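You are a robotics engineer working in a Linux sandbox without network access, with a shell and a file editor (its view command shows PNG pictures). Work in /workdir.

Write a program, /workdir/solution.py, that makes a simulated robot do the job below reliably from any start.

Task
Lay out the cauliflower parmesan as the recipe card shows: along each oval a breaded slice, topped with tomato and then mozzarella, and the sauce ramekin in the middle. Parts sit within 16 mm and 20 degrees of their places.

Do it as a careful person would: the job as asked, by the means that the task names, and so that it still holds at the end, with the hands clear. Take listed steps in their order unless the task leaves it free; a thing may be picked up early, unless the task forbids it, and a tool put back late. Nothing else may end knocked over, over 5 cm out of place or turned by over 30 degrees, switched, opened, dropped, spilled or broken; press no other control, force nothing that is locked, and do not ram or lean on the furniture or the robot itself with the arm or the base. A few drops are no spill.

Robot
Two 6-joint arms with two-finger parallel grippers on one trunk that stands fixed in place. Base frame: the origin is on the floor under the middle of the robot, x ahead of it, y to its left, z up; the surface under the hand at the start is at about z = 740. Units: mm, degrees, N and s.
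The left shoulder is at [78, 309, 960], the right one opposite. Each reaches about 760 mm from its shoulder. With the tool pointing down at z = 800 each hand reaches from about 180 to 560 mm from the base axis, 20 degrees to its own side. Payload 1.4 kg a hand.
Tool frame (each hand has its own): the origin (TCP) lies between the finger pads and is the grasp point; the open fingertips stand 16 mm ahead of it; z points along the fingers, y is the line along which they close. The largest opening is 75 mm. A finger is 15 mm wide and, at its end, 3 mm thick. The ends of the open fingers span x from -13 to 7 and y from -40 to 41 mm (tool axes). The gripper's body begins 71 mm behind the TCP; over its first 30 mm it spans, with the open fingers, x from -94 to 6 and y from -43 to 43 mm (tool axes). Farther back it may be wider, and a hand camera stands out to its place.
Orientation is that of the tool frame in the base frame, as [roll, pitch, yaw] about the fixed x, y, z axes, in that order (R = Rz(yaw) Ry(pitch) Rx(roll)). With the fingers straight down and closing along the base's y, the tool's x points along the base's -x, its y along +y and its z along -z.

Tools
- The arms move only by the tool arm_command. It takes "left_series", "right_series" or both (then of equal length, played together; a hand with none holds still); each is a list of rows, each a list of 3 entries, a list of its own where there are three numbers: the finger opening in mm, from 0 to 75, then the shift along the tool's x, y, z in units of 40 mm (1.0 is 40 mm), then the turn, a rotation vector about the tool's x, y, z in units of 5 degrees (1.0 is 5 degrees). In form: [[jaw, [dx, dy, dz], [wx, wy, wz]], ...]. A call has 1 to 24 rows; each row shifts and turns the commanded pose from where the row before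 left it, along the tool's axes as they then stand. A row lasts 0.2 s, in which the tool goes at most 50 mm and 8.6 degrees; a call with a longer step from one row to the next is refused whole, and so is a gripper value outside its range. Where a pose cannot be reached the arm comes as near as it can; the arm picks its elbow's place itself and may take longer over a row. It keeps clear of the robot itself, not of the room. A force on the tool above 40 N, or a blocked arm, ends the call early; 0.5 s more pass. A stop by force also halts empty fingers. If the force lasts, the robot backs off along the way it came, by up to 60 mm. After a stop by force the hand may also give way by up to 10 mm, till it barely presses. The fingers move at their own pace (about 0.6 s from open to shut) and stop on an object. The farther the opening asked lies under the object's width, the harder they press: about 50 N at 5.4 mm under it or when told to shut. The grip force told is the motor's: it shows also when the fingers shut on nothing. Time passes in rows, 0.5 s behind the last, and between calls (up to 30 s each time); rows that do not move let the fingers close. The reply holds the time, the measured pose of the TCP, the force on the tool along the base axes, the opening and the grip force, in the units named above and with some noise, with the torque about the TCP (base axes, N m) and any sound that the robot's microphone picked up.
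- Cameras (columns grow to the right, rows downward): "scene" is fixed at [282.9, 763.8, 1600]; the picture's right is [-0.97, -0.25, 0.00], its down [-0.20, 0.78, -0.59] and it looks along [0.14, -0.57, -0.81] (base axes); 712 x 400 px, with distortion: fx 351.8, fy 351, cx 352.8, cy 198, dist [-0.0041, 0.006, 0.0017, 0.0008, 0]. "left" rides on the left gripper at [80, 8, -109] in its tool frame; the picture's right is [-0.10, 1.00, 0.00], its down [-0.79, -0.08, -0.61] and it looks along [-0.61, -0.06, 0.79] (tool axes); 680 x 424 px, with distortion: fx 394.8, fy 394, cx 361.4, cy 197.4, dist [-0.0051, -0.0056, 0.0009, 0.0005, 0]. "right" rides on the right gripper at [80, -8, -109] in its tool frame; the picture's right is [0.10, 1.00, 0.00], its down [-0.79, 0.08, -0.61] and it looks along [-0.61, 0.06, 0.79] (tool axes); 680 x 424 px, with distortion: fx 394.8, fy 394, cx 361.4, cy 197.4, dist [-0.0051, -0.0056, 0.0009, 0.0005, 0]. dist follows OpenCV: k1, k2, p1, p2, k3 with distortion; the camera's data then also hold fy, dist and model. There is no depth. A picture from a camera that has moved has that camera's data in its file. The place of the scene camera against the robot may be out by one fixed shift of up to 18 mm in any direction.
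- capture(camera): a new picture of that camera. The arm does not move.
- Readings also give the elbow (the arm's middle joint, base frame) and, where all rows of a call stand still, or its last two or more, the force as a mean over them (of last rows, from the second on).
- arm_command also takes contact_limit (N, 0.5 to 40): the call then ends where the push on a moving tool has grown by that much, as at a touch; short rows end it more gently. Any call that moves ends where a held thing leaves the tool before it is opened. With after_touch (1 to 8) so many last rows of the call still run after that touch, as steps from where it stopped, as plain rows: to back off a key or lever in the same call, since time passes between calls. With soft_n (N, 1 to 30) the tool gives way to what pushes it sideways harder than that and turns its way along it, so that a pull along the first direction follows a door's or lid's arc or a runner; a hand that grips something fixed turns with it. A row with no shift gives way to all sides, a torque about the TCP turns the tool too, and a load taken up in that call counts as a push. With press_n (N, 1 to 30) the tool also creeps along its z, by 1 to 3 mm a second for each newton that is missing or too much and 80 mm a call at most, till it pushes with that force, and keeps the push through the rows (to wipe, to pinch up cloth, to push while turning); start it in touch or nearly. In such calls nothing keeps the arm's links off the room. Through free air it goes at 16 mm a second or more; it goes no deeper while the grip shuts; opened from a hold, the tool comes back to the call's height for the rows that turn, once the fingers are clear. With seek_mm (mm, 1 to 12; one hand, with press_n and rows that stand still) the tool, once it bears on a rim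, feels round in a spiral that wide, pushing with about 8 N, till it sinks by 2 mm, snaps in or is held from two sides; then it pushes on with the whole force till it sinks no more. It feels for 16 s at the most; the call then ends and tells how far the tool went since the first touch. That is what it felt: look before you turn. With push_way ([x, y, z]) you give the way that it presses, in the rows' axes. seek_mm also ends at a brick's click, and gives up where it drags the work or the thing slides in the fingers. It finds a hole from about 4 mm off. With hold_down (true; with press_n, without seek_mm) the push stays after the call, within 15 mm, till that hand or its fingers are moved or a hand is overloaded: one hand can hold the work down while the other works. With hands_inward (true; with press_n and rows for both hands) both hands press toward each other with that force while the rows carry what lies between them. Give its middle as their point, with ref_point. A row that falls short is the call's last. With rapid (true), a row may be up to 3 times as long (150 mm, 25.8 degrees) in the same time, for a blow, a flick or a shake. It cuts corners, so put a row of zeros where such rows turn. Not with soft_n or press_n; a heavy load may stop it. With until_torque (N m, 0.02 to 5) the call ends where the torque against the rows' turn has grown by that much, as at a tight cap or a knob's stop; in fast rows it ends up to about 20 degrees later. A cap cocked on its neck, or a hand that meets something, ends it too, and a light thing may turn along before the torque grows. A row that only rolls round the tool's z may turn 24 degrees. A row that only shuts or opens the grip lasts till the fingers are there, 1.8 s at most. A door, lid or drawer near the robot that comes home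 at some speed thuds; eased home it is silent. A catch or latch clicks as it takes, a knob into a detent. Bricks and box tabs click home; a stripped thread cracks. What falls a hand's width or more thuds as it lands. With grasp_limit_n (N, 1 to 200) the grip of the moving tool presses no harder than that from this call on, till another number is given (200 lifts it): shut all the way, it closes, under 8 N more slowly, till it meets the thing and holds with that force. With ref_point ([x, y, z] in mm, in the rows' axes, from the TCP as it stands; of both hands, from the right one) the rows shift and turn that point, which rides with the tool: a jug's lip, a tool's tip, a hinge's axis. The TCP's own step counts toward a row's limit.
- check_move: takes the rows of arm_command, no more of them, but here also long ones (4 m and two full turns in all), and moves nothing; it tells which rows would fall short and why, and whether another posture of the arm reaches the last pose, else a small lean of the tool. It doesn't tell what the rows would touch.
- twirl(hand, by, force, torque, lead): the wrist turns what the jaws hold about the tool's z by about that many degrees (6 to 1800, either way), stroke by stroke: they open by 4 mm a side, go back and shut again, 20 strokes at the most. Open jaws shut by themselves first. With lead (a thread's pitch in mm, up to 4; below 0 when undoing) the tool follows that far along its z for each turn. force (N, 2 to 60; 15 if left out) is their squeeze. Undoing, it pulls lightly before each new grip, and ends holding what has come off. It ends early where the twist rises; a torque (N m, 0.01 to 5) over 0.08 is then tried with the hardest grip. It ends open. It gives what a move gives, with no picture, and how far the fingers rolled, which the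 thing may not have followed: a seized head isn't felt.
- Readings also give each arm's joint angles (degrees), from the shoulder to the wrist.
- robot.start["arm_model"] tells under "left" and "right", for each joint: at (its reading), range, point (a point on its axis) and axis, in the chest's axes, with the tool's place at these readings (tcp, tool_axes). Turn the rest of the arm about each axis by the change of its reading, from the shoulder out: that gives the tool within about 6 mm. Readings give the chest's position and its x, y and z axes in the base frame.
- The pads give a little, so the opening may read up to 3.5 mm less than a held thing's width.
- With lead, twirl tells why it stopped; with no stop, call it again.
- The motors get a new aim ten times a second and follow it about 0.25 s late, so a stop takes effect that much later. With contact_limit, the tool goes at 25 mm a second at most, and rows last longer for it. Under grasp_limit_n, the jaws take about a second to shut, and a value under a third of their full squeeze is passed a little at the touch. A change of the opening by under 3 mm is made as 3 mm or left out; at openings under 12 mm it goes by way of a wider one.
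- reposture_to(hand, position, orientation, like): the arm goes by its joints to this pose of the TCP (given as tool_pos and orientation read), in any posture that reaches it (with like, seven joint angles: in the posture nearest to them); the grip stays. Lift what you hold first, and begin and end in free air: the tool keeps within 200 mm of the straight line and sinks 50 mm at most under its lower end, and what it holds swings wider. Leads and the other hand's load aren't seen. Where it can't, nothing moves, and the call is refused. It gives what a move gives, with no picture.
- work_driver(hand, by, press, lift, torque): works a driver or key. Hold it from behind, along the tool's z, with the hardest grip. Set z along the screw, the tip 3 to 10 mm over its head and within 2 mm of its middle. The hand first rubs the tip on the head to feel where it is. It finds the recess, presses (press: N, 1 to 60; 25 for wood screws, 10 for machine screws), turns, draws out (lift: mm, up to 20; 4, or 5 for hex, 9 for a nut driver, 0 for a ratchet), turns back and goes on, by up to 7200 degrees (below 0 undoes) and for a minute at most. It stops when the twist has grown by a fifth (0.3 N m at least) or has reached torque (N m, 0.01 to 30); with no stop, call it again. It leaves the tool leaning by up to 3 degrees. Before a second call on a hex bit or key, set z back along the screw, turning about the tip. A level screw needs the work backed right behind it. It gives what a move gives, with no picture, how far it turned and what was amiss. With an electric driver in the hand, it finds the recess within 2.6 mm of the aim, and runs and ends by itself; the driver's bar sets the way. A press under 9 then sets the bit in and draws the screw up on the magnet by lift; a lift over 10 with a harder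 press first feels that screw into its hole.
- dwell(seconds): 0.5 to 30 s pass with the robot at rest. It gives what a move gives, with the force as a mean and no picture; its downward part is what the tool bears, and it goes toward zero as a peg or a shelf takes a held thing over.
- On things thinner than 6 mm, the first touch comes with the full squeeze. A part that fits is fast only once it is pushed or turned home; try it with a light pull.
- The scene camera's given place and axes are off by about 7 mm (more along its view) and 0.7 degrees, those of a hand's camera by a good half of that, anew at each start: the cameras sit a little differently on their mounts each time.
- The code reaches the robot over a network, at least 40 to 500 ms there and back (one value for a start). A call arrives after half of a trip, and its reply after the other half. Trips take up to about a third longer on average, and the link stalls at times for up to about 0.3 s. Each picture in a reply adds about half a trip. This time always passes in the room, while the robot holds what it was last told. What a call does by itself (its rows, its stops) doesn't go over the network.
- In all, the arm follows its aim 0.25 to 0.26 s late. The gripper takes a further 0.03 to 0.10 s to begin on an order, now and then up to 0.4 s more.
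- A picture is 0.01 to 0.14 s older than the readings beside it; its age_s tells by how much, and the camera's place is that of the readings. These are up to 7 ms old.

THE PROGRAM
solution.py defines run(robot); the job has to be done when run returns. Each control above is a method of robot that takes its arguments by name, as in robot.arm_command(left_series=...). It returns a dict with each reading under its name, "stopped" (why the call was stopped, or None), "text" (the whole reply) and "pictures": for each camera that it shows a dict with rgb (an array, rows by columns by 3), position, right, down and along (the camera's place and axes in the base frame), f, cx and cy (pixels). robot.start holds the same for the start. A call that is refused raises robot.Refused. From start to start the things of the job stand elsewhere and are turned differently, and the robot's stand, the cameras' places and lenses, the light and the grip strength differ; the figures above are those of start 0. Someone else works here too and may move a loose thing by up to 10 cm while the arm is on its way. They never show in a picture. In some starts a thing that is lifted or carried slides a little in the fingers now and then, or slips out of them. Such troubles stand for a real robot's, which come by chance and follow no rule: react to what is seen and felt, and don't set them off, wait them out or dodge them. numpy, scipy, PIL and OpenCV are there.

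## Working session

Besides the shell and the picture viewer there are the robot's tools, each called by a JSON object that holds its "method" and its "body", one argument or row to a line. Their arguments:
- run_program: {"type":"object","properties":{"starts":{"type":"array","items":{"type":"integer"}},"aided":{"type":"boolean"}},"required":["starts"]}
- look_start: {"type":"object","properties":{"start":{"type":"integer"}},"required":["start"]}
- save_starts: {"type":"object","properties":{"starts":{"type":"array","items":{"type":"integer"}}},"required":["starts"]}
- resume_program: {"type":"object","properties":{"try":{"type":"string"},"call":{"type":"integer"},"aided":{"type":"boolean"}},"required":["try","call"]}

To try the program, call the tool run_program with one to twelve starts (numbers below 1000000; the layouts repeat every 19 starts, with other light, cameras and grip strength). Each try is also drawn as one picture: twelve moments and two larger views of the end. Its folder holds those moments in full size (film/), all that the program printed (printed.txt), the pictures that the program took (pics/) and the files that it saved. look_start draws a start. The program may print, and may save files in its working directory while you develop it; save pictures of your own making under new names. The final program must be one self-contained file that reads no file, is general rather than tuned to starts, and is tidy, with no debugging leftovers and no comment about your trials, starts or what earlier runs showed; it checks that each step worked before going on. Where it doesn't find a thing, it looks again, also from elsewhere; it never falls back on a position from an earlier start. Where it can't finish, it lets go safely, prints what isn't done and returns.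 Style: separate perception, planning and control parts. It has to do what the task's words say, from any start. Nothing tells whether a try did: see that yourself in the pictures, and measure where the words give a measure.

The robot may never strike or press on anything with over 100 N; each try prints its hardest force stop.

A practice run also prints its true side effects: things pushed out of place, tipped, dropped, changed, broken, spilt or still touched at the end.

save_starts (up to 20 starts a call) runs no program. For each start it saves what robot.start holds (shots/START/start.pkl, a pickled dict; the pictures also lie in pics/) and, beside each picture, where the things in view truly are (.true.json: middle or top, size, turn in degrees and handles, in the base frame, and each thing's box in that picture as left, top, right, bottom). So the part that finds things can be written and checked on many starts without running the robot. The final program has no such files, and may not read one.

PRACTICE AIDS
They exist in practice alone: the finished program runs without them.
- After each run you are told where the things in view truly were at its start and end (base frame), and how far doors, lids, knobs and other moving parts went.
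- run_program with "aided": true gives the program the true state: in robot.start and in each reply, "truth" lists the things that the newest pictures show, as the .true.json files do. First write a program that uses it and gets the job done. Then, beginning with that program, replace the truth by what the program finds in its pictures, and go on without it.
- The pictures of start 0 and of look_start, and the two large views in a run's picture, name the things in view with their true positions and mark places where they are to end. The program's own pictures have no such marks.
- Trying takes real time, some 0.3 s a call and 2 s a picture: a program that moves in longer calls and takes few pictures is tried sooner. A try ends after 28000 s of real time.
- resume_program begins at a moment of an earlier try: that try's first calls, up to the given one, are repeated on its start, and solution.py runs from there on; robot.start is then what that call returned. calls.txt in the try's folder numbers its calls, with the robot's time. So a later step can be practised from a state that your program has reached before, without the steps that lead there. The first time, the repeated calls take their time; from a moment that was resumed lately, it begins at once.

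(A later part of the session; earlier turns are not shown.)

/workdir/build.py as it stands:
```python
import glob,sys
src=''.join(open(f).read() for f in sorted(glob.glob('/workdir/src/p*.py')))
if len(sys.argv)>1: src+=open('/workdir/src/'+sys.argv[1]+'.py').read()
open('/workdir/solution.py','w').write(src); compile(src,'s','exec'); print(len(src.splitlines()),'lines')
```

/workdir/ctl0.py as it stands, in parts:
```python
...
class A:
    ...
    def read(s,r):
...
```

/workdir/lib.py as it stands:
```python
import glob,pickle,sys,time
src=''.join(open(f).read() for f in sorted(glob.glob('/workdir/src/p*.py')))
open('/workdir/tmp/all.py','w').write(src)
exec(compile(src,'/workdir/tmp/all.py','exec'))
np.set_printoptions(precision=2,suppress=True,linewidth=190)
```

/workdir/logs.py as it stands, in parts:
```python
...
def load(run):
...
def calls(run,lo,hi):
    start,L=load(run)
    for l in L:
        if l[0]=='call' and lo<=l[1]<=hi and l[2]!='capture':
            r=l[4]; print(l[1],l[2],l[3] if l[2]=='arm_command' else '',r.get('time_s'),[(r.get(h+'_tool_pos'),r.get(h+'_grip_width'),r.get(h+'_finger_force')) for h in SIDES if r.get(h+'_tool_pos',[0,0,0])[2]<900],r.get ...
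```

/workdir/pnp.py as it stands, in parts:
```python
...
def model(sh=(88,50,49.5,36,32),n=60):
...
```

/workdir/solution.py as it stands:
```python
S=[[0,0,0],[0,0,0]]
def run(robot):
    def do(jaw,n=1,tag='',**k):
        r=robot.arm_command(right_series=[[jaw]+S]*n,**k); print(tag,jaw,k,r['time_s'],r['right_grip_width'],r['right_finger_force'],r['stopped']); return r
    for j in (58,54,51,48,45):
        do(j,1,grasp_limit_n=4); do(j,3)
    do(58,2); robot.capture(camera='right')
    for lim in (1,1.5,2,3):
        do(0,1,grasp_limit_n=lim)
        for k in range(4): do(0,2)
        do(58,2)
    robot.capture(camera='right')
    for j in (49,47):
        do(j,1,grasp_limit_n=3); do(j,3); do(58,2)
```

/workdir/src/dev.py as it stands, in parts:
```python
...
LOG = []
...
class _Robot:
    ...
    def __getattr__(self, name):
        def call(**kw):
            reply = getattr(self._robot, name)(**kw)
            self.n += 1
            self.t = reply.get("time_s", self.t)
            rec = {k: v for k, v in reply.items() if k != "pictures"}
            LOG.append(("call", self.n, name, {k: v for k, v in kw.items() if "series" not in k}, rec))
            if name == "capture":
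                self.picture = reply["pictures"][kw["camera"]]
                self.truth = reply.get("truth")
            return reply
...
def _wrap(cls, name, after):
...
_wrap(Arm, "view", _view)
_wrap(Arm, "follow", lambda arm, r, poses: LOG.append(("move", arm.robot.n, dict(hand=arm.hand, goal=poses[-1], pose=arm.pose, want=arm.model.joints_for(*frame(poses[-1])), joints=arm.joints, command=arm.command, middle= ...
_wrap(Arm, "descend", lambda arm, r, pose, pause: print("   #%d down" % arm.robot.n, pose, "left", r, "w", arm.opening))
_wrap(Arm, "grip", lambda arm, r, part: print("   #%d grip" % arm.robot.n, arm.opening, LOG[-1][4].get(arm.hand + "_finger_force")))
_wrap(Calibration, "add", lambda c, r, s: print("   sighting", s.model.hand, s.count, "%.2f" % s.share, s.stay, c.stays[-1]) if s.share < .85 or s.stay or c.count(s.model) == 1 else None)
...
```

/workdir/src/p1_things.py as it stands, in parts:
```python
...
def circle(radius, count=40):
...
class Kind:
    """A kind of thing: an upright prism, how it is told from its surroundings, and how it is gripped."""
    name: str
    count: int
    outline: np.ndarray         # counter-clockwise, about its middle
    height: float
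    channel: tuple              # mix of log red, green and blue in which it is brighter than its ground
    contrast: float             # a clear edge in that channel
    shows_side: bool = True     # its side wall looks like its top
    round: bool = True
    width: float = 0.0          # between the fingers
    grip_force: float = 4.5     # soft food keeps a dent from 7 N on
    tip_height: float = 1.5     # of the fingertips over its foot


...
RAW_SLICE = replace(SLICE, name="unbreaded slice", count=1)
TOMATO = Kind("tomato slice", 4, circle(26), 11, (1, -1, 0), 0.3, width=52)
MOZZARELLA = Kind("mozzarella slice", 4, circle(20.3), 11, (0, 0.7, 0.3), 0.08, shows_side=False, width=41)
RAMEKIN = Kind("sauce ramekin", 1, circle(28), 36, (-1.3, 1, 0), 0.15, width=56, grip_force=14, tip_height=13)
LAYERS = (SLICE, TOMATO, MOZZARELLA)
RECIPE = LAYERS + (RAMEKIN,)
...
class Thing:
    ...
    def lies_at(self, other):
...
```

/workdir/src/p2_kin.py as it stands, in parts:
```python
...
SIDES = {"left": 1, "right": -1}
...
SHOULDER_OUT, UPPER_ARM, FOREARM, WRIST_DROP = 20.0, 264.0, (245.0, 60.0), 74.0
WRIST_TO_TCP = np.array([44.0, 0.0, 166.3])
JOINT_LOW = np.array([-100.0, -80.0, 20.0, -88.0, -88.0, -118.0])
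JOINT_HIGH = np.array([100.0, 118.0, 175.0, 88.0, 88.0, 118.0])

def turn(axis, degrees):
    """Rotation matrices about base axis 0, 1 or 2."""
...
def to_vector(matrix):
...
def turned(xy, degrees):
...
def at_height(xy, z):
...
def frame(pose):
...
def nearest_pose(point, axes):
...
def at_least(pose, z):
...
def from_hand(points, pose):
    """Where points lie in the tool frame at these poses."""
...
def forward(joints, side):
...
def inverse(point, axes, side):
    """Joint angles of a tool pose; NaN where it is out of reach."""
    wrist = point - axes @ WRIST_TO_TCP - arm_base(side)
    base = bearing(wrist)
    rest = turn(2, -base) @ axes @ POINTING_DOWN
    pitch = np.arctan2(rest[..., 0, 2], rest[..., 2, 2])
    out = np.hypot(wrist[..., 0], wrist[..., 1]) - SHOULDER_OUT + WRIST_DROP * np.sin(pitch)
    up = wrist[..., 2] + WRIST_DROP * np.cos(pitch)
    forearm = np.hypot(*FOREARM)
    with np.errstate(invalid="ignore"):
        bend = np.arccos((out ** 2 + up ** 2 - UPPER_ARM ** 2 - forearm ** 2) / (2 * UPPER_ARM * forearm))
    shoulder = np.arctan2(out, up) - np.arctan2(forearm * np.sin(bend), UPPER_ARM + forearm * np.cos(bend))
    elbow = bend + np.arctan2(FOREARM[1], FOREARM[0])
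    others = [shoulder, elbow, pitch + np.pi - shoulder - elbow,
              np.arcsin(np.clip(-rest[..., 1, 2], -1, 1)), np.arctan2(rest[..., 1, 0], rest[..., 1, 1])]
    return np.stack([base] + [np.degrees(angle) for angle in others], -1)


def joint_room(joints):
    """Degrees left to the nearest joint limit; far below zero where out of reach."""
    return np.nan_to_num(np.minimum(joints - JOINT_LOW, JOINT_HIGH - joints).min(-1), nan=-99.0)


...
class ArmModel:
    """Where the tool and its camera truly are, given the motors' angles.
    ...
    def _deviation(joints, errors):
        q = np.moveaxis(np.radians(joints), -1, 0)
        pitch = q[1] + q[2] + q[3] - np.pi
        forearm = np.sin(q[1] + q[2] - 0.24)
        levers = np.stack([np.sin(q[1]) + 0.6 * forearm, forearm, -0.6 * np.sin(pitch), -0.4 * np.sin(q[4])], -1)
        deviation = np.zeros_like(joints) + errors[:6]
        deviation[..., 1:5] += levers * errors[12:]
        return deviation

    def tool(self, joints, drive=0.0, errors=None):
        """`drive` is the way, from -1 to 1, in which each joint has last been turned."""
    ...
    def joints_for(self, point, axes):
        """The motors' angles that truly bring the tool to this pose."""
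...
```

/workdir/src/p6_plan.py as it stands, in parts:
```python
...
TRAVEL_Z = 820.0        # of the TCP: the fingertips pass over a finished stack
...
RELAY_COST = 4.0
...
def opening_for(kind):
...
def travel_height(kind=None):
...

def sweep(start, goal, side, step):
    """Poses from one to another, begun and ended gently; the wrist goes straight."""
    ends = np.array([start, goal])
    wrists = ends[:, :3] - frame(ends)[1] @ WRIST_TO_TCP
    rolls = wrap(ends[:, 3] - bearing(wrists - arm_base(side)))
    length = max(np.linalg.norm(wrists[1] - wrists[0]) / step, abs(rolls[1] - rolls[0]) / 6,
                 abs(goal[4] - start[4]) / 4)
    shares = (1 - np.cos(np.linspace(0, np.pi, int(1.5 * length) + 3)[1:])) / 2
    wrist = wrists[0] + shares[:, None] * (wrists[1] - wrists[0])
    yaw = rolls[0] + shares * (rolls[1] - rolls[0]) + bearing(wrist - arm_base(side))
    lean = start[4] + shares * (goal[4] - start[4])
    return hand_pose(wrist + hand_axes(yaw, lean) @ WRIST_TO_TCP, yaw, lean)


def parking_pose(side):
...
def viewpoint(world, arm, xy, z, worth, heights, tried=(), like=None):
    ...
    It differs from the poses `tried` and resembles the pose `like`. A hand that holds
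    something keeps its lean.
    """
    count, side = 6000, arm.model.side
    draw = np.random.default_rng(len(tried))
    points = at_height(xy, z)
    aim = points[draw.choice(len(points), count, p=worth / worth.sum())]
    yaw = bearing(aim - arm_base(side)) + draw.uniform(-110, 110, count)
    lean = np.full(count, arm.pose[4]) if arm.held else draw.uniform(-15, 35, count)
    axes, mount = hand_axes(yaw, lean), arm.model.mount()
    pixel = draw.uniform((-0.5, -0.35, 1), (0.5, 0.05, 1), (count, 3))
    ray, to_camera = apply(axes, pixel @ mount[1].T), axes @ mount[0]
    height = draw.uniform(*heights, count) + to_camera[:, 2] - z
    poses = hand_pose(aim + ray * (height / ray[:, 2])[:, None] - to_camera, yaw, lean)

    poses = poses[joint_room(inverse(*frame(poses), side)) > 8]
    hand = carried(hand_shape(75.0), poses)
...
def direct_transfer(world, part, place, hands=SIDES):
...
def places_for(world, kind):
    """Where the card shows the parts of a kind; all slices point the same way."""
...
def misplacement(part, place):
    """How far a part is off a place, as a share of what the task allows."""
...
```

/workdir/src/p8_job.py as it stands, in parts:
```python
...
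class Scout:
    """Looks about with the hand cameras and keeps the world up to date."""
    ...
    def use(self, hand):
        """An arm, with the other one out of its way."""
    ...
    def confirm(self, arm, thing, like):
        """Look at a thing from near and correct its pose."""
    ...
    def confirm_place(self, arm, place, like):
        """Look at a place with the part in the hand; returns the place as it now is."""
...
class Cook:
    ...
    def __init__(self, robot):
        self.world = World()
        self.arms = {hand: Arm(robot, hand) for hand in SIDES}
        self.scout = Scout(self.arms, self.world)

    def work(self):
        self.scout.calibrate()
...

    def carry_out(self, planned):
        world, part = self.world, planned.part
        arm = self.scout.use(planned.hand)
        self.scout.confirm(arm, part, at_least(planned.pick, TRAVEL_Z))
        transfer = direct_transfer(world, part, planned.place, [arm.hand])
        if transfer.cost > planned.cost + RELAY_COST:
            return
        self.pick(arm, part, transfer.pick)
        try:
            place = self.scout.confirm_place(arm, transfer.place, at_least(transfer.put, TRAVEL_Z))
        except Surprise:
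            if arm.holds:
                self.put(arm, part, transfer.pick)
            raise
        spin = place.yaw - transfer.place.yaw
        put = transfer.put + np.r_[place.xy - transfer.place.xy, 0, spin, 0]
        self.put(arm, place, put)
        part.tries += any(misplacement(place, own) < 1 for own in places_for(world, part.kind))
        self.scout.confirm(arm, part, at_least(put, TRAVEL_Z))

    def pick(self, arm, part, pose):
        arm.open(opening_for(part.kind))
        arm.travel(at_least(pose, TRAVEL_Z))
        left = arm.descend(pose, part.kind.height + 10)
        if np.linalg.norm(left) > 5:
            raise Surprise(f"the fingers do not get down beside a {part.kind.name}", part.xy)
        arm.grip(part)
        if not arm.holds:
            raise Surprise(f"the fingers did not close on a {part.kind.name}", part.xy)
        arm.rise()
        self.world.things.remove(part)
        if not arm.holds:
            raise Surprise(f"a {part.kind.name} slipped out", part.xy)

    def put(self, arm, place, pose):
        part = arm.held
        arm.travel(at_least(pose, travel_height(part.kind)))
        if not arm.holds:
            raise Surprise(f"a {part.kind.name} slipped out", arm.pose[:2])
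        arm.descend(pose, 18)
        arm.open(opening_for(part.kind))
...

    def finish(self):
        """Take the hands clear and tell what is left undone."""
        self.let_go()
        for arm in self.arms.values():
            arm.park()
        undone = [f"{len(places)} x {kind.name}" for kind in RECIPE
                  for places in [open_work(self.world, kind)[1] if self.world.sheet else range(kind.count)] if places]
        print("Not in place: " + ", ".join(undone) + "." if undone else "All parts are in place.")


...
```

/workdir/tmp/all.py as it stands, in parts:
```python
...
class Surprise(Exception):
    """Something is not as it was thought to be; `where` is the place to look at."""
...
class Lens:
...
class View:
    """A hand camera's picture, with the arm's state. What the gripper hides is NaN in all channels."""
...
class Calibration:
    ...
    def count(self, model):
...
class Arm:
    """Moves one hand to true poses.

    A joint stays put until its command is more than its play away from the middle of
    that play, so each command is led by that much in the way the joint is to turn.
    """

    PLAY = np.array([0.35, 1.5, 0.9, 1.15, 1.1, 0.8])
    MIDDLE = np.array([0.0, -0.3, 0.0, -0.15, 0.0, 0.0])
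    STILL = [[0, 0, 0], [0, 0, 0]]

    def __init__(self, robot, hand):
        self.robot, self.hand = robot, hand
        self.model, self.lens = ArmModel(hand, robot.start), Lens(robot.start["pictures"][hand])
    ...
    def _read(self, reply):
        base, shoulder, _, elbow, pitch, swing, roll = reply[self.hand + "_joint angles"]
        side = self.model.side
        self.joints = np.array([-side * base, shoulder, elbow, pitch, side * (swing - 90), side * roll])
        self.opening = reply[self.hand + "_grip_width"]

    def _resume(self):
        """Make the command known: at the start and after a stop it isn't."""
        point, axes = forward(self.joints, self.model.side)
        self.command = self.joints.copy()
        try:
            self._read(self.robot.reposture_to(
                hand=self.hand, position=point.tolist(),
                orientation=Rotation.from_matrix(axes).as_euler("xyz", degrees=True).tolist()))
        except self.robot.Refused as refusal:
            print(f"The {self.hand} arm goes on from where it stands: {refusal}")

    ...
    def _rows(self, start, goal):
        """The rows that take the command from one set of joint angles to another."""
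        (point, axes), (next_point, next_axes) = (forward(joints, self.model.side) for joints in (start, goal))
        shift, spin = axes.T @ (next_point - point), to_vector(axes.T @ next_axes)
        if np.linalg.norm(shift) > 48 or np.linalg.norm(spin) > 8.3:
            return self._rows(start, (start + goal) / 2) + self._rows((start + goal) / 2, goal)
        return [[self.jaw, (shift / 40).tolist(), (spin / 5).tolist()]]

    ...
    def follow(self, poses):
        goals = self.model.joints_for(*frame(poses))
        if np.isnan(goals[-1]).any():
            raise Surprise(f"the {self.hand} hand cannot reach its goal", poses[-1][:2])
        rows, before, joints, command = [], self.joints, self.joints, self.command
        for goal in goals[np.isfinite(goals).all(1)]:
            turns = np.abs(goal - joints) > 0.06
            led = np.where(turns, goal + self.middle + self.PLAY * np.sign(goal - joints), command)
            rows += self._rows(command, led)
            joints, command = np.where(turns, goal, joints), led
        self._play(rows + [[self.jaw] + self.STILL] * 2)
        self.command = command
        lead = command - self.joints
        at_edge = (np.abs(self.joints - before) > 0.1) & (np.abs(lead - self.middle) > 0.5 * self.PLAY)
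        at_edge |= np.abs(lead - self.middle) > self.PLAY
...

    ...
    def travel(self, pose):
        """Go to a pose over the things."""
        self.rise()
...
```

```bash
cd /workdir && python - <<'EOF'
from logs import *
start,L=load('008')
for h in SIDES: print(start['arm_model'][h]['range'])
for l in L:
    if l[0]=='call' and l[4].get('stopped'): print(l[1],l[4]['stopped'][:160]); 
    if l[0]=='call' and l[1]==1: print({k:v for k,v in l[4].items() if not k.startswith(('left_','right_')) and k not in('text','truth')})
EOF
cp -r src src_v1
cat > src/p7_control.py <<'EOF'

# ======================================================================================
# Control
# ======================================================================================

class Arm:
    """Moves one hand to true poses.

    Friction holds a joint until its command leads it by a degree or two, so each command
    is led by that much in the way the joint is to turn. The leads are refined on the go.
    """

    # One row for turning backward, one for forward. The last two tables count for each unit of lever.
    LEADS = np.array([[-0.42, -0.6, -1.15, -1.3, -1.0, -0.72], [0.42, 0.5, 1.15, 1.1, 1.0, 0.95]])
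    LEADS_BY_REACH = np.array([[0, -1.4, 0, 0, 0, 0], [0, 0.65, 0, 0, 0, 0]])
    LEADS_BY_LOAD = np.array([[0, -0.42, -0.1, 0, 0, 0], [0, -0.1, -0.2, 0, 0, 0]])
    STILL = [[0, 0, 0], [0, 0, 0]]

    def __init__(self, robot, hand):
        self.robot, self.hand = robot, hand
        self.model, self.lens = ArmModel(hand, robot.start), Lens(robot.start["pictures"][hand])
        self.learnt, self.jaw = np.zeros((2, 6)), 75.0
        self.held, self.load = None, None
        self._read(robot.start)
        self._set_command(self.joints)

    def _read(self, reply):
        self.angles = reply[self.hand + "_joint angles"]
        base, shoulder, _, elbow, pitch, swing, roll = self.angles
        side = self.model.side
        self.joints = np.array([-side * base, shoulder, elbow, pitch, side * (swing - 90), side * roll])
        self.opening, self.squeeze = reply[self.hand + "_grip_width"], reply[self.hand + "_finger_force"]

    def _set_command(self, joints):
        """Rows only tell steps, whose sum drifts and is lost at a stop; this tells the command itself."""
        point, axes = forward(joints, self.model.side)
        self.command, self.rows_played = joints.copy(), 0
        try:
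            self._read(self.robot.reposture_to(
                hand=self.hand, position=point.tolist(), like=list(self.angles),
                orientation=Rotation.from_matrix(axes).as_euler("xyz", degrees=True).tolist()))
        except self.robot.Refused as refusal:
            print(f"The {self.hand} arm goes on from where it stands: {refusal}")

    def _leads(self, joints):
        heft = self.held.kind.heft if self.held else 0.0
        return self.LEADS + self.learnt + levers(joints)[0] * (self.LEADS_BY_REACH + heft * self.LEADS_BY_LOAD)

    def _led(self, command, goal, step):
        """The command that brings the joints to a goal by this step; a joint with no step keeps its command."""
        backward, onward = self._leads(goal)
        return np.where(step == 0, command, goal + np.where(step > 0, onward, backward))

    @property
    def drive(self):
        backward, onward = self._leads(self.joints)
        return np.clip(2 * (self.command - self.joints - backward) / (onward - backward) - 1, -1, 1)

    @property
    def pose(self):
        return nearest_pose(*self.model.tool(self.joints, self.drive))

    @property
    def holds(self):
        return self.held is not None and self.squeeze > 0.45 and self.opening > 0.6 * self.held.kind.width

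    def _rows(self, start, goal):
        """The rows that take the command from one set of joint angles to another."""
        (point, axes), (next_point, next_axes) = (forward(joints, self.model.side) for joints in (start, goal))
        shift, spin = axes.T @ (next_point - point), to_vector(axes.T @ next_axes)
        if np.linalg.norm(shift) > 48 or np.linalg.norm(spin) > 8.3:
            return self._rows(start, (start + goal) / 2) + self._rows((start + goal) / 2, goal)
        return [[self.jaw, (shift / 40).tolist(), (spin / 5).tolist()]]

    def _play(self, rows, command, **options):
        """Play rows that end at `command`; False if they were cut short and may be tried again."""
        rows = rows + [[self.jaw] + self.STILL] * 2
        for first in range(0, len(rows), 24):
            reply = self.robot.arm_command(**{self.hand + "_series": rows[first:first + 24]}, **options)
            self._read(reply)
            stopped = reply["stopped"]
            if stopped or any("out of reach" in key for key in reply):
                self._set_command(self.joints)
                if stopped and "left the tool" not in stopped:
                    raise Surprise(f"the {self.hand} arm was stopped: {stopped}", self.pose[:2])
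                break
        else:
            self.command, self.rows_played = command, self.rows_played + len(rows)
        if self.held and not self.holds:
            raise Surprise(f"a {self.held.kind.name} slipped out", self.pose[:2])
        return self.rows_played > 0

    def _follow(self, goals, learn):
        """Pass through these joint angles and come to rest at the last."""
        rows, joints, command, run = [], self.joints, self.command, np.zeros(6)
        for goal in np.clip(goals, JOINT_LOW, JOINT_HIGH):
            step = np.where(np.abs(goal - joints) > 0.08, goal - joints, 0.0)
            led = self._led(command, goal, step)
            rows += self._rows(command, led)
            joints, command, run = joints + step, led, np.where(step * run < 0, 0, run) + step
        done = self._play(rows, command)
        if done and learn:
            miss = np.where(np.abs(run) > 1.5, np.clip(joints - self.joints, -0.5, 0.5), 0)
            self.learnt = np.clip(self.learnt + 0.25 * miss * [run < 0, run > 0], -0.6, 0.6)
        return done

    def go(self, pose, step=25.0):
        """Go to a pose in free air."""
        for _ in range(3):
            poses = sweep(self.pose, pose, self.model.side, step)
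            goals = self.model.joints_for(*frame(poses))
            goals += np.linspace(1, 0, len(goals))[:, None] * (self.joints - goals[0])
            if self._follow(goals[1:], learn=True):
                return
        raise Surprise(f"the {self.hand} hand cannot reach its goal", pose[:2])

    def shift(self, point, step):
        """Go straight to a point near by; the hand is not turned."""
        for _ in range(3):
            here, axes = self.model.tool(self.joints, self.drive)
            points = here + gently(np.linalg.norm(point - here) / step)[:, None] * (point - here)
            goals = self.model.joints_for(points, np.broadcast_to(axes, (len(points), 3, 3)))
            if self._follow(goals[1:] + self.joints - goals[0], learn=point[2] > here[2]):
                return

    def nudge(self, gap):
        """Close a small gap with base, shoulder and wrist pitch; the elbow is too jerky for that."""
        units, drive = np.eye(6)[[0, 1, 3]], self.drive
        slopes = self.model.tool(self.joints + units, drive)[0] - self.model.tool(self.joints, drive)[0]
        step = np.linalg.solve(slopes @ slopes.T + np.eye(3), slopes @ gap) @ units
        step[np.abs(step) < 0.08] = 0
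        command = np.where(np.sign(step) * drive > 0.6, self.command + step,
                           self._led(self.command, self.joints + step, step))
        command = np.clip(command, JOINT_LOW - 1.5, JOINT_HIGH + 1.5)
        self._play(self._rows(self.command, command), command)

    def rise(self):
        safe = travel_height(self.held and self.held.kind)
        if self.pose[2] < safe - 8:
            self.shift(at_least(self.pose, safe)[:3], 10.0)

    def travel(self, pose):
        """Go to a pose over the things."""
        self.rise()
        if self.rows_played > 120 and not self.held:
            self._set_command(self.command)
        self.go(pose, 20.0 if self.held else 30.0)

    def line_up(self, point):
        """Come down to a point in free air, closely on the plumb line."""
        self.shift(point, 10.0)
        for _ in range(3):
            gap = point - self.pose[:3]
            if np.linalg.norm(gap[:2]) < 2.5:
                break
            self.nudge(gap * [1, 1, 0])

    def set_down(self, point):
        """Come down the last bit, where the hand may touch; returns the gap that is left."""
        self.shift(point, 4.0)
        for _ in range(2):
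            gap = point - self.pose[:3]
            if gap[2] < -8 or (gap[2] > -1.5 and np.linalg.norm(gap[:2]) < 3.5):
                break
            self.nudge(np.clip(gap, -4, [4, 4, 0]))
        return point - self.pose[:3]

    def open(self, opening):
        self.held, self.load = None, None
        if opening != self.jaw:
            self.jaw = opening
            self._play([], self.command) or self._play([], self.command)

    def grip(self, part):
        """Close in small steps: a fast touch would dent soft food."""
        kind = part.kind
        for self.jaw in np.arange(kind.width - kind.pinch, self.jaw - 8, 3.2)[::-1].tolist():
            self._play([], self.command, grasp_limit_n=kind.grip_force)
        self.held = part
        middle = at_height(part.xy, part.z + kind.height / 2)
        self.load = from_hand(middle + 1.15 * (part.body - middle), self.pose)

    def view(self):
        picture = self.robot.capture(camera=self.hand)["pictures"][self.hand]
        return View(picture, self.model, self.drive, self.opening, self.load)

    def park(self):
        pose = parking_pose(self.model.side)
        if np.linalg.norm(self.pose[:3] - pose[:3]) > 40:
            self.travel(pose)

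EOF
python - <<'EOF'
import re
def sub(f,a,b):
    s=open(f).read(); assert s.count(a)==1,(f,a,s.count(a)); open(f,'w').write(s.replace(a,b))
k='/workdir/src/p2_kin.py'
sub(k,'''    """Joint angles of a tool pose; NaN where it is out of reach."""''','''    """Joint angles of a tool pose; where it is too far, those of the stretched arm."""''')
sub(k,'''    with np.errstate(invalid="ignore"):
        bend = np.arccos((out ** 2 + up ** 2 - UPPER_ARM ** 2 - forearm ** 2) / (2 * UPPER_ARM * forearm))
''','''    cosine = (out ** 2 + up ** 2 - UPPER_ARM ** 2 - forearm ** 2) / (2 * UPPER_ARM * forearm)
    bend = np.arccos(np.clip(cosine, -1, 1))
''')
sub(k,'''    """Degrees left to the nearest joint limit; far below zero where out of reach."""
    return np.nan_to_num(np.minimum(joints - JOINT_LOW, JOINT_HIGH - joints).min(-1), nan=-99.0)
''','''    """Degrees left to the nearest joint limit; below zero where out of reach."""
    return np.minimum(joints - JOINT_LOW, JOINT_HIGH - joints).min(-1)


def levers(joints):
    """How strongly a weight in the hand bears on shoulder, elbow, wrist pitch and wrist swing."""
    q = np.moveaxis(np.radians(joints), -1, 0)
    forearm = np.sin(q[1] + q[2] - 0.24)
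    return np.stack([np.sin(q[1]) + 0.6 * forearm, forearm, 0.6 * np.sin(q[1] + q[2] + q[3]), -0.4 * np.sin(q[4])], -1)
''')
sub(k,'''        q = np.moveaxis(np.radians(joints), -1, 0)
        pitch = q[1] + q[2] + q[3] - np.pi
        forearm = np.sin(q[1] + q[2] - 0.24)
        levers = np.stack([np.sin(q[1]) + 0.6 * forearm, forearm, -0.6 * np.sin(pitch), -0.4 * np.sin(q[4])], -1)
        deviation = np.zeros_like(joints) + errors[:6]
        deviation[..., 1:5] += levers * errors[12:]
''','''        deviation = np.zeros_like(joints) + errors[:6]
        deviation[..., 1:5] += levers(joints) * errors[12:]
''')
p='/workdir/src/p6_plan.py'
sub(p,'''def sweep(start, goal, side, step):
    """Poses from one to another, begun and ended gently; the wrist goes straight."""''','''def gently(steps):
    """Shares of a way, from 0 to 1, that begin and end slowly and grow by 1 / `steps` at the most."""
    return (1 - np.cos(np.linspace(0, np.pi, int(1.5 * steps) + 3))) / 2


def sweep(start, goal, side, step):
    """Poses from one to another; the wrist goes straight."""''')
sub(p,'''    length = max(np.linalg.norm(wrists[1] - wrists[0]) / step, abs(rolls[1] - rolls[0]) / 6,
                 abs(goal[4] - start[4]) / 4)
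    shares = (1 - np.cos(np.linspace(0, np.pi, int(1.5 * length) + 3)[1:])) / 2
''','''    shares = gently(max(np.linalg.norm(wrists[1] - wrists[0]) / step, abs(rolls[1] - rolls[0]) / 6,
                        abs(goal[4] - start[4]) / 4))
''')
sub(p,"draw.uniform(-15, 35, count)","draw.uniform(-5, 35, count)")
t='/workdir/src/p1_things.py'
sub(t,'''    grip_force: float = 4.5     # soft food keeps a dent from 7 N on
    tip_height: float = 1.5     # of the fingertips over its foot
''','''    pinch: float = 9.0          # how much narrower the fingers are told to close
    grip_force: float = 4.5     # soft food keeps a dent from 7 N on
    tip_height: float = 1.5     # of the fingertips over its foot
    heft: float = 1.0           # its weight against that of a slice
''')
sub(t,'''TOMATO = Kind("tomato slice", 4, circle(26), 11, (1, -1, 0), 0.3, width=52)
MOZZARELLA = Kind("mozzarella slice", 4, circle(20.3), 11, (0, 0.7, 0.3), 0.08, shows_side=False, width=41)
RAMEKIN = Kind("sauce ramekin", 1, circle(28), 36, (-1.3, 1, 0), 0.15, width=56, grip_force=14, tip_height=13)
''','''TOMATO = Kind("tomato slice", 4, circle(26), 11, (1, -1, 0), 0.3, width=52, pinch=6.5, grip_force=4, heft=0.4)
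MOZZARELLA = Kind("mozzarella slice", 4, circle(20.3), 11, (0, 0.7, 0.3), 0.08, shows_side=False,
                  width=41, pinch=5.5, grip_force=4, heft=0.3)
RAMEKIN = Kind("sauce ramekin", 1, circle(28), 36, (-1.3, 1, 0), 0.15, width=56, grip_force=14, tip_height=13, heft=2)
''')
j='/workdir/src/p8_job.py'
s=open(j).read()
a=s.index('    def carry_out(self, planned):'); b=s.index('    def finish(self):')
s=s[:a]+'''    def carry_out(self, planned):
        world, part = self.world, planned.part
        arm = self.scout.use(planned.hand)
        self.scout.confirm(arm, part, at_least(planned.pick, TRAVEL_Z))
        transfer = direct_transfer(world, part, planned.place, [arm.hand])
        if transfer.cost > planned.cost + RELAY_COST:
            return
        self.pick(arm, part, transfer.pick)
        place = self.scout.confirm_place(arm, transfer.place, at_least(transfer.put, TRAVEL_Z))
        put = transfer.put + np.r_[place.xy - transfer.place.xy, self.way_back[2] - transfer.pick[2],
                                   place.yaw - transfer.place.yaw, 0]
        self.put(arm, place, put)
        part.tries += any(misplacement(place, own) < 1 for own in places_for(world, part.kind))
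        self.scout.confirm(arm, part, at_least(put, TRAVEL_Z))

    def pick(self, arm, part, pose):
        arm.open(opening_for(part.kind))
        arm.travel(at_least(pose, TRAVEL_Z))
        arm.line_up(pose[:3] + [0, 0, part.kind.height + 10])
        gap = arm.set_down(pose[:3])
        if np.linalg.norm(gap) > 6:
            raise Surprise(f"the fingers do not get down beside a {part.kind.name}", part.xy)
        arm.grip(part)
        if not arm.holds:
            raise Surprise(f"the fingers did not close on a {part.kind.name}", part.xy)
        self.way_back = pose - [0, 0, gap[2], 0, 0]
        self.world.things.remove(part)
        arm.rise()

    def put(self, arm, place, pose):
        part = arm.held
        arm.travel(at_least(pose, travel_height(part.kind)))
        arm.line_up(pose[:3] + [0, 0, 16])
        arm.set_down(pose[:3] - [0, 0, 0.5])
        arm.open(opening_for(part.kind))
        part.lies_at(place)
        self.world.things.append(part)
        arm.rise()

    def let_go(self):
        """Empty the hands and lift them; a part that is still held goes back where it was taken."""
        for arm in self.arms.values():
            try:
                if arm.holds:
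                    self.put(arm, arm.held, self.way_back)
            except Surprise as surprise:
                print(f"Letting go here: {surprise}.")
            if arm.held:
                arm.open(opening_for(arm.held.kind))
            arm.rise()

'''+s[b:]
s=s.replace('''        self.scout = Scout(self.arms, self.world)
''','''        self.scout = Scout(self.arms, self.world)
        self.way_back = None    # the pose at which the part in the hand was taken
''')
open(j,'w').write(s)
d='/workdir/src/dev.py'
s=open(d).read()
a=s.index('_wrap(Arm, "follow"'); b=s.index('_wrap(Arm, "grip"')
s=s[:a]+'''def _mv(arm, kind, goal):
    LOG.append(("move", arm.robot.n, dict(hand=arm.hand, kind=kind, goal=goal, pose=arm.pose, joints=arm.joints, command=arm.command, learnt=arm.learnt, held=arm.held and arm.held.kind.name)))
_wrap(Arm, "go", lambda arm, r, pose, step=0: _mv(arm, "go", pose[:3]))
_wrap(Arm, "shift", lambda arm, r, point, step: _mv(arm, "shift", point))
_wrap(Arm, "nudge", lambda arm, r, gap: _mv(arm, "nudge", gap))
_wrap(Arm, "set_down", lambda arm, r, point: print("   #%d down" % arm.robot.n, point, "gap", r, "w", arm.opening, arm.squeeze))
'''+s[b:]
s=s.replace('''            if name == "capture":''','''            if reply.get("stopped") or any("reach" in k for k in reply):
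                print("   #%d STOP" % self.n, (reply.get("stopped") or "")[:90], [reply[k][:80] for k in reply if "reach" in k])
            if name == "capture":''')
open(d,'w').write(s)
EOF
python build.py dev
```

```text
[[-148.0, 173.0], [-88.0, 118.0], [0.0, 0.0], [2.0, 175.0], [-88.0, 88.0], [2.0, 178.0], [-118.0, 118.0]]
[[-148.0, 173.0], [-88.0, 118.0], [0.0, 0.0], [2.0, 175.0], [-88.0, 88.0], [2.0, 178.0], [-118.0, 118.0]]
{'stopped': None, 'time_s': 0.8, 'chest position': [0.2, -0.1, 959.9], 'chest axes': [[1.0, 0.0, 0.0], [0.0, 1.0, 0.0], [0.0, 0.0, 1.0]]}
1744 lines
```

```bash
cd /workdir && cat > ed.py <<'EOF'
def sub(f,a,b):
    f='/workdir/src/'+f; s=open(f).read(); assert s.count(a)==1,(f,a,s.count(a)); open(f,'w').write(s.replace(a,b))
def between(f,a,b,new):
    f='/workdir/src/'+f; s=open(f).read(); assert s.count(a)==1,(f,a,s.count(a)); i=s.index(a); j=s.index(b,i) if b else len(s); open(f,'w').write(s[:i]+new+s[j:])
EOF
python - <<'EOF'
from ed import *
sub('p2_kin.py','''JOINT_LOW = np.array([-100.0, -80.0, 20.0, -88.0, -88.0, -118.0])
JOINT_HIGH = np.array([100.0, 118.0, 175.0, 88.0, 88.0, 118.0])''','''JOINT_LOW = np.array([-100.0, -80.0, 20.0, -86.0, -86.0, -116.0])
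JOINT_HIGH = np.array([100.0, 116.0, 173.0, 86.0, 86.0, 116.0])''')
between('p7_control.py','    def _play(self','    def _follow','''    def _play(self, rows, command, **options):
        """Play rows that end at `command`; False if they were cut short and may be tried again."""
        rows, done = rows + [[self.jaw] + self.STILL] * 2, True
        self.command, self.rows_played = command, self.rows_played + len(rows)
        while rows and done:
            reply = self.robot.arm_command(**{self.hand + "_series": rows[:24]}, **options)
            self._read(reply)
            rows, stopped = rows[24:], reply["stopped"]
            done = not stopped and not any("out of reach" in key for key in reply)
        if not done:
            self._set_command(self.joints)
        if stopped and "left the tool" not in stopped:
            raise Surprise(f"the {self.hand} arm was stopped: {stopped}", self.pose[:2])
        if self.held and not self.holds:
            raise Surprise(f"a {self.held.kind.name} slipped out", self.pose[:2])
        return done

''')
EOF
python build.py dev; (python t7.py 0 1 2 3 4 5 6 7 8 9 > tmp/p1.txt &  python t7.py 10 11 12 13 14 15 16 17 18 > tmp/p2.txt; wait); cat tmp/p1.txt tmp/p2.txt
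```

```text
1743 lines
0 13 2 1s bL5:0 bL0:0 bL20:1 bL5:5* bL15:1 tR20:1 tL25:1 tL30:2 tR40:3 mL15:0 mR20:1 mR40:3 mL40:3 sL30:2 [0, 0, 0, 0]
1 13 2 1s bL5:0 bL0:0 bL5:0 bL5:5* bL5:0 tL5:0 tR15:0 tR5:0 tL10:0 mL5:0 mR5:0 mR15:0 mL15:0 sL5:0 [0, 0, 0, 0]
2 13 2 1s bL15:0 bL5:0 bL15:1 bL40:4 tL15:0 tL10:0 tR35:2 tL35:2 mL5:0 mL25:1 mL25:1 mR35:2 sL35:2 [0, 0, 0, 0]
3 13 2 1s bL5:0 bL5:0 bL5:0 bL10:0 tR10:0 tR5:0 tR25:1 tL35:2 mR5:0 mR10:0 mL20:1 mR25:1 sL10:0 [0, 0, 0, 0]
4 13 2 1s bL5:0 bL5:0 bL0:2 bL30:2 tR5:0 tR25:1 tR30:2 tL30:2 mR5:0 mL20:1 mR25:1 mR30:2 sL15:0 [0, 0, 0, 0]
5 14 1 3s bL5:0 bL5:0 bL0:1 bL5:5* bL5:0 tL5:0 tR15:1 tL5:1 tR35:10 mL5:0 mR15:0 mL20:1 mR35:10 sL5:0 [0, 0, 0, 0]
6 13 2 1s bL5:0 bL15:0 bL0:2 bL5:5* bL20:1 tL20:1 tR20:1 tL15:0 tR35:2 mL5:0 mR20:1 mL25:1 mL30:2 sL25:1 [0, 0, 0, 0]
7 13 2 2s bL5:0 bL25:1 bL5:5* bL5:0 bL5:5* bL15:1 tL15:0 tL10:0 tR30:2 tL35:3 mL5:0 mL25:1 mL25:1 mR30:2 sL25:1 [0, 0, 0, 0]
8 13 2 1s bL5:0 bL5:0 bL15:1 bL5:0 tL10:0 tL5:0 tR30:2 tL30:2 mL5:0 mL15:0 mL20:1 mR30:2 sL20:1 [0, 0, 0, 0]
9 13 2 1s bL5:0 bL10:0 bL0:1 bL5:5* bL15:1 tL15:0 tR10:0 tL15:0 tR30:2 mL5:0 mR10:0 mL25:1 mR30:2 sL5:0 [0, 0, 0, 0]
10 14 1 3s bL5:0 bL5:0 bL5:1 bL5:0 tR5:0 tR5:0 tL10:0 tR35:5 mR5:0 mR5:0 mL5:0 mR35:4 sL5:0 [0, 0, 0, 0]
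11 13 2 1s bL5:0 bL5:0 bL5:0 bL5:0 tL5:0 tR10:0 tR20:1 tL5:0 mR10:0 mL5:0 mR20:1 mL15:0 sL5:0 [0, 0, 0, 0]
12 13 2 1s bL5:0 bL5:0 bL5:0 bL5:0 tR15:0 tR5:0 tL5:0 tL5:0 mR5:0 mL5:0 mR15:0 mL20:1 sL5:0 [0, 0, 0, 0]
13 13 2 1s bL5:0 bL0:1 bL0:1 bL30:2 tR15:0 tL30:2 tL30:2 tR35:2 mR15:0 mL15:0 mR35:2 mR35:2 sL15:0 [0, 0, 0, 0]
14 14 1 4s bL5:0 bL5:0 bL5:0 bL10:0 tL10:0 tR35:4 tL35:5 tR45:16 mL5:0 mL20:1 mL35:4 mR45:15 sL10:0 [0, 0, 0, 0]
15 13 2 1s bL5:0 bL5:0 bL5:0 bL5:1 tR10:0 tR5:0 tL10:0 tL15:0 mR10:0 mR5:0 mL5:0 mL25:1 sL5:0 [0, 0, 0, 0]
16 13 2 2s bL5:0 bL5:0 bL0:1 bL35:3 tR25:1 tL25:1 tL25:1 tR45:4 mL10:0 mR25:1 mL35:2 mL35:3 sL20:1 [0, 0, 0, 0]
17 13 2 1s bL5:0 bL5:0 bL5:0 bL10:0 tR5:0 tR15:0 tR25:1 tL30:2 mR5:0 mR15:0 mL15:0 mR25:1 sL20:1 [0, 0, 0, 0]
18 13 2 1s bL5:0 bL5:0 bL5:0 bL25:1 tR5:0 tR20:1 tL25:1 tL25:1 mR5:0 mL15:0 mR20:1 mR35:2 sL5:0 [0, 0, 0, 0]
```

{"method": "run_program", "body": {
  "starts": [0],
  "aided": true
}}

```text
start 0: the program ran to its end; ended at 1227 s after 565 calls; force stops 0; side effects: parm tomato0 broken; picture: runs/010_start0/film.png
truly, at the start (base frame, mm): lined baking sheet middle [495.0, 171.0, 747.0], turned -19.0 degrees; breaded cauliflower slice middle [416.0, 562.0, 753.0], turned -83.0 degrees; tomato slice middle [404.0, -169.0, 749.0], turned -94.0 degrees; vegan mozzarella slice middle [409.0, -96.0, 749.0], turned -94.0 degrees; breaded cauliflower slice middle [423.0, 444.0, 753.0], turned 90.0 degrees; tomato slice middle [509.0, -102.0, 749.0], turned -44.0 degrees; vegan mozzarella slice middle [399.0, -241.0, 749.0], turned -94.0 degrees; breaded cauliflower slice middle [516.0, 568.0, 753.0], turned 97.0 degrees; tomato slice middle [499.0, -248.0, 749.0], turned 6.0 degrees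; vegan mozzarella slice middle [504.0, -175.0, 749.0], turned -94.0 degrees; breaded cauliflower slice middle [523.0, 450.0, 753.0], turned -90.0 degrees; tomato slice middle [604.0, -181.0, 749.0], turned 56.0 degrees; vegan mozzarella slice middle [599.0, -254.0, 749.0], turned -94.0 degrees; sauce ramekin middle [628.0, 455.0, 762.0], turned -87.0 degrees; topping tray middle [504.0, -175.0, 747.0], turned -94.0 degrees; cauliflower tray middle [525.0, 509.0, 747.0], turned -87.0 degrees
truly, at the end (base frame, mm): lined baking sheet middle [495.0, 171.0, 747.0], turned -19.0 degrees; breaded cauliflower slice middle [429.0, 247.0, 753.0], turned -21.0 degrees; tomato slice middle [428.0, 250.0, 767.0], turned -50.0 degrees; vegan mozzarella slice middle [424.0, 248.0, 778.0], turned -51.0 degrees; breaded cauliflower slice middle [562.0, 94.0, 753.0], turned -22.0 degrees; tomato slice middle [598.0, 188.0, 767.0], turned 1.0 degrees; vegan mozzarella slice middle [593.0, 191.0, 778.0], turned -20.0 degrees; breaded cauliflower slice middle [590.0, 187.0, 753.0], turned -19.0 degrees; tomato slice middle [395.0, 151.0, 767.0], turned 15.0 degrees; vegan mozzarella slice middle [396.0, 155.0, 778.0], turned -51.0 degrees; breaded cauliflower slice middle [395.0, 151.0, 753.0], turned -21.0 degrees; tomato slice middle [565.0, 95.0, 767.0], turned 68.0 degrees; vegan mozzarella slice middle [565.0, 97.0, 778.0], turned -1.0 degrees; sauce ramekin middle [496.0, 171.0, 762.0], turned -119.0 degrees; cauliflower tray middle [525.0, 509.0, 747.0], turned -87.0 degrees; unbreaded cauliflower slice middle [621.0, 567.0, 752.0], turned -79.0 degrees
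Looking again: a breaded slice slipped out.
Looking again: a breaded slice is not where it was.
All parts are in place.
calls 565 time 1226.5 cpu 26
```

```bash
cd /workdir && cat runs/010_start0/trace.txt | cut -c1-200; cat runs/010_start0/printed.txt | tail -8
```

```text
   sighting left 196 0.94 0 [505.3 164.7 -21.2]
   sighting right 271 0.93 0 [502.3 170.1 -19.2]
   sheet [501.5 168.8] -19.6 trays [(array([530.4, 509.7]), 3), (array([ 504. , -178.7]), -4)]
   s(636,455,744)0.87 b(424,563,744,-82,r0.26)0.91 b(430,444,744,91,r0.26)0.87 b(524,569,744,97,r0.26)0.82 b(530,449,744,-90,r0.26)0.76 u(630,568,744,-78,r0.06)0.58 t(512,-106,744)0.83 t(606,-186,744)
   calibrated #123 [-0.4 -0.5 -0.  -1.9  0.9  1.9  3.2  3.2 -1.2 -0.2 -0.3 -0.   0.3  0.1  1.3  0.5] cpu 16
   calibrated #123 [-0.9 -0.4 -0.3 -0.2  0.9 -0.6  0.4 -0.2 -3.1  0.3 -0.3 -0.5  0.5  0.1  1.6  0.8] cpu 16
#123 left breaded slice [529.5 449.2] -> [401.9 151.1] cost 0.4
   #127 confirm [1.5 0. ] 1.1 views 1
   #132 down [531.  450.6 763.5] gap [-0.4 -0.1 -1.1] w 75.1 0.0
   #136 STOP stopped in row 2 (left hand): the held thing left the tool; the commanded pose is now the  []
   #140 grip 55.6 3.3
   #144 place [ 0.6 -2. ] -0.0 views 1
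   #147 down [401.1 149.6 764.1] gap [-0.  -1.2 -0.1] w 55.6 2.5
   #151 confirm [-2.1  0.7] 0.6 views 1
#151 left breaded slice [429.8 444.3] -> [567.6  91.3] cost 0.7
   #154 confirm [-0.5 -0.5] -0.3 views 1
   #158 down [429.4 439.7 764.3] gap [ 0.8 -0.1 -1. ] w 73.6 0.1
   #165 grip 52.6 4.6
   #166 STOP stopped in row 10 (left hand): the held thing left the tool; the commanded pose is now the []
Looking again: a breaded slice slipped out.
   sheet [501.5 168. ] -19.6 trays [(array([530.4, 509.7]), 3), (array([ 504. , -178.7]), -4)]
   s(636,454,744)0.87 b(424,564,744,-82,r0.26)0.91 b(524,569,744,97,r0.26)0.82 u(630,568,744,-78,r0.06)0.58 t(512,-106,744)0.83 t(606,-186,744)0.79 t(407,-172,744)0.78 t(501,-252,744)0.76 m(411,-99,74
#178 left breaded slice [431.1 448.2] -> [435.4 244.6] cost 0.1
Looking again: a breaded slice is not where it was.
   sheet [501.5 168. ] -19.6 trays [(array([530.4, 509.7]), 3), (array([ 504. , -178.7]), -4)]
   s(637,454,744)0.87 b(424,563,744,-82,r0.26)0.91 b(525,569,744,98,r0.26)0.82 u(630,568,744,-78,r0.06)0.58 t(512,-106,744)0.83 t(606,-186,744)0.79 t(407,-172,744)0.78 t(501,-252,744)0.76 m(411,-99,74
#198 left breaded slice [488.6 452.7] -> [567.6  91.3] cost 0.7
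   #200 confirm [-1.5  0.5] 0.5 views 1
   #203 down [487.3 449.2 764.3] gap [-0.2  0.8 -1.4] w 73.8 0.0
   #210 grip 52.6 3.9
   #214 place [0.8 1.4] 0.1 views 1
   #218 down [564.6  94.1 765.1] gap [0.5 0.2 0.3] w 52.6 4.3
   #223 confirm [ 1.8 -2.1] -0.5 views 1
#223 left breaded slice [525.4 568.7] -> [603.1 186.4] cost 1.2
   #226 confirm [-1.5  1.5] 1.3 views 1
   #229 down [524.7 565.4 764.2] gap [-0.2  0.7  0.5] w 73.6 0.1
   #236 grip 52.9 4.0
   #240 place [-1.3 -0.3] -0.1 views 1
   #243 down [597.2 187.8 763.2] gap [ 2.7 -0.4  1.5] w 53.1 4.4
   #248 confirm [-2.7 -2.1] 2.6 views 1
#248 left breaded slice [424.4 563.3] -> [437.4 245.3] cost 2.9
   #250 confirm [-1.  1.] 0.1 views 1
   #254 down [423.3 564.8 763. ] gap [2.9 1.9 1.2] w 74.0 0.0
   #261 grip 55.3 4.5
   #265 place [-2.8  1.2] 0.0 views 1
   #268 down [434.1 246.7 761.3] gap [-0.3 -0.5  0.2] w 55.3 4.8
   #273 confirm [-0.5 -1. ] -1.3 views 1
#273 right tomato slice [ 501.1 -252.1] -> [400.9 151.3] cost 1.0
   #276 confirm [-1.6  2.4]  views 1
   #284 down [ 496.4 -252.4  762.8] gap [-1.4  0.3 -0.1] w 70.9 0.1
   #290 STOP stopped in row 2 (right hand): the held thing left the tool; the commanded pose is now the []
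   #291 grip 44.6 3.4
   #295 place [0.2 0.5] -0.0 views 1
   #301 down [398.5 148.7 780.4] gap [ 0.7 -0.6 -1.2] w 44.6 2.8
   #305 confirm [ 0.6 -1.4]  views 1
#305 left tomato slice [ 406.7 -171.8] -> [435.1 245.8] cost 1.0
   #310 confirm [ 2.3 -6. ]  views 1
   #319 down [ 405.4 -173.4  762.6] gap [-1.6  4.  -1.2] w 71.3 0.1
   #324 STOP stopped in row 2 (left hand): the held thing left the tool; the commanded pose is now the  []
   #326 STOP stopped in row 2 (left hand): the held thing left the tool; the commanded pose is now the  []
   #327 grip 45.4 0.7
   #331 place [0.4 0.3] 0.1 views 1
   #334 down [429.9 247.1 781.3] gap [ 1.5 -0.4  1.3] w 45.4 0.7
   #338 confirm [-0.3  2.2]  views 1
#338 left tomato slice [ 511.9 -106.1] -> [601.7 187.7] cost 1.6
   #341 confirm [ 5.  -9.3]  views 1
   #345 down [ 513.7 -109.8  762.3] gap [ 1.  -0.4 -1.2] w 71.3 0.1
   #351 grip 45.7 1.7
   #355 place [ 0.5 -0.6] -0.0 views 1
   #360 down [595.8 188.1 781. ] gap [-0.4  0.5 -1. ] w 45.7 1.6
   #365 confirm [ 5.3 -1. ]  views 1
#365 right tomato slice [ 606.  -185.9] -> [568.7  92.8] cost 3.1
   #371 confirm [ 4.9 -3.8]  views 1
   #375 down [ 604.7 -193.2  761.9] gap [1.1 0.7 1.3] w 70.6 0.1
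   #381 STOP stopped in row 2 (right hand): the held thing left the tool; the commanded pose is now the []
   #382 grip 44.5 3.6
   #385 place [-1.8 -0.2] -0.2 views 1
   #390 down [561.5  87.9 778.2] gap [ 0.3  0.9 -0.9] w 44.5 3.0
   #395 confirm [2. 0.]  views 1
#395 left mozzarella slice [411.4 -99.5] -> [434.1 245.3] cost 0.3
   #400 confirm [  6. -12.]  views 1
   #407 down [ 414.8 -108.4  762.8] gap [-0.2  1.9 -1.1] w 60.8 0.0
   #413 grip 40.0 7.2
   #420 place [ 0.2 -0.2] -0.1 views 2
   #424 down [430.3 245.8 792.3] gap [-1.1  0.1  3.4] w 40.0 6.8
   #429 confirm [-3.8  3.4]  views 1
#429 right mozzarella slice [ 504.9 -180.1] -> [402.6 152.1] cost 1.0
   #433 confirm [ 5.3 -6.3]  views 1
   #437 down [ 505.4 -187.2  762.7] gap [-0.4 -1.9 -1.1] w 58.3 0.1
   #443 grip 39.8 5.3
   #447 place [-2.   0.9] -0.2 views 1
   #450 down [397.5 149.3 792.4] gap [ 0.4  1.3 -0.1] w 39.8 5.0
   #455 confirm [ 1.2 -0. ]  views 1
#455 right mozzarella slice [ 598.3 -259.8] -> [567.6  92.2] cost 3.2
   #458 confirm [ 7.3 -0.6]  views 1
   #461 down [ 601.1 -254.9  761.9] gap [-0.7  0.3 -1.4] w 59.8 0.1
   #467 grip 40.0 6.0
   #470 place [-0.8 -0. ] -0.2 views 1
   #473 down [561.4  87.5 791.9] gap [ 0.5  0.4 -0.8] w 40.0 5.6
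   #478 confirm [2.3 0.1]  views 1
#478 left mozzarella slice [ 400.5 -244.7] -> [601.2 185.8] cost 3.1
   #483 confirm [  9.3 -13.3]  views 1
   #488 down [ 408.5 -250.4  761.4] gap [-2.   0.6 -2.7] w 59.9 0.4
   #494 grip 39.4 7.3
   #504 place [1.2 1.3] 0.1 views 3
   #508 down [594.7 188.4 792.6] gap [-0.8 -1.  -1.2] w 39.4 7.3
   #513 confirm [-2.4  2.4]  views 1
#513 left sauce ramekin [637.1 453.9] -> [502.8 169.4] cost 1.6
   #516 confirm [0. 0.]  views 1
   #521 down [631.5 453.  774.1] gap [ 0.6 -1.4  1. ] w 75.1 0.0
   #528 grip 55.3 15.0
   #531 place [-1.  -0.3] -0.1 views 1
   #534 down [496.4 171.1 772.6] gap [ 0.6 -0.4  0.7] w 54.9 13.6
   #539 confirm [ 2.3 -1. ]  views 1
   sheet [502.8 169. ] -19.7 trays [(array([530.4, 509.7]), 3), (array([ 504. , -178.7]), -4)]
   u(630,568,744,-78,r0.06)0.58 b(402,151,744,-19,r0.26)0.76 b(569,91,744,-20,r0.27)0.85 b(598,184,744,-17,r0.26)0.82 b(436,246,744,-21,r0.26)0.91 t(403,150,762)0.76 t(436,248,762)0.78 t(608,185,762)0
All parts are in place.
Looking again: a breaded slice slipped out.
Looking again: a breaded slice is not where it was.
All parts are in place.
calls 565 time 1226.5 cpu 26
```

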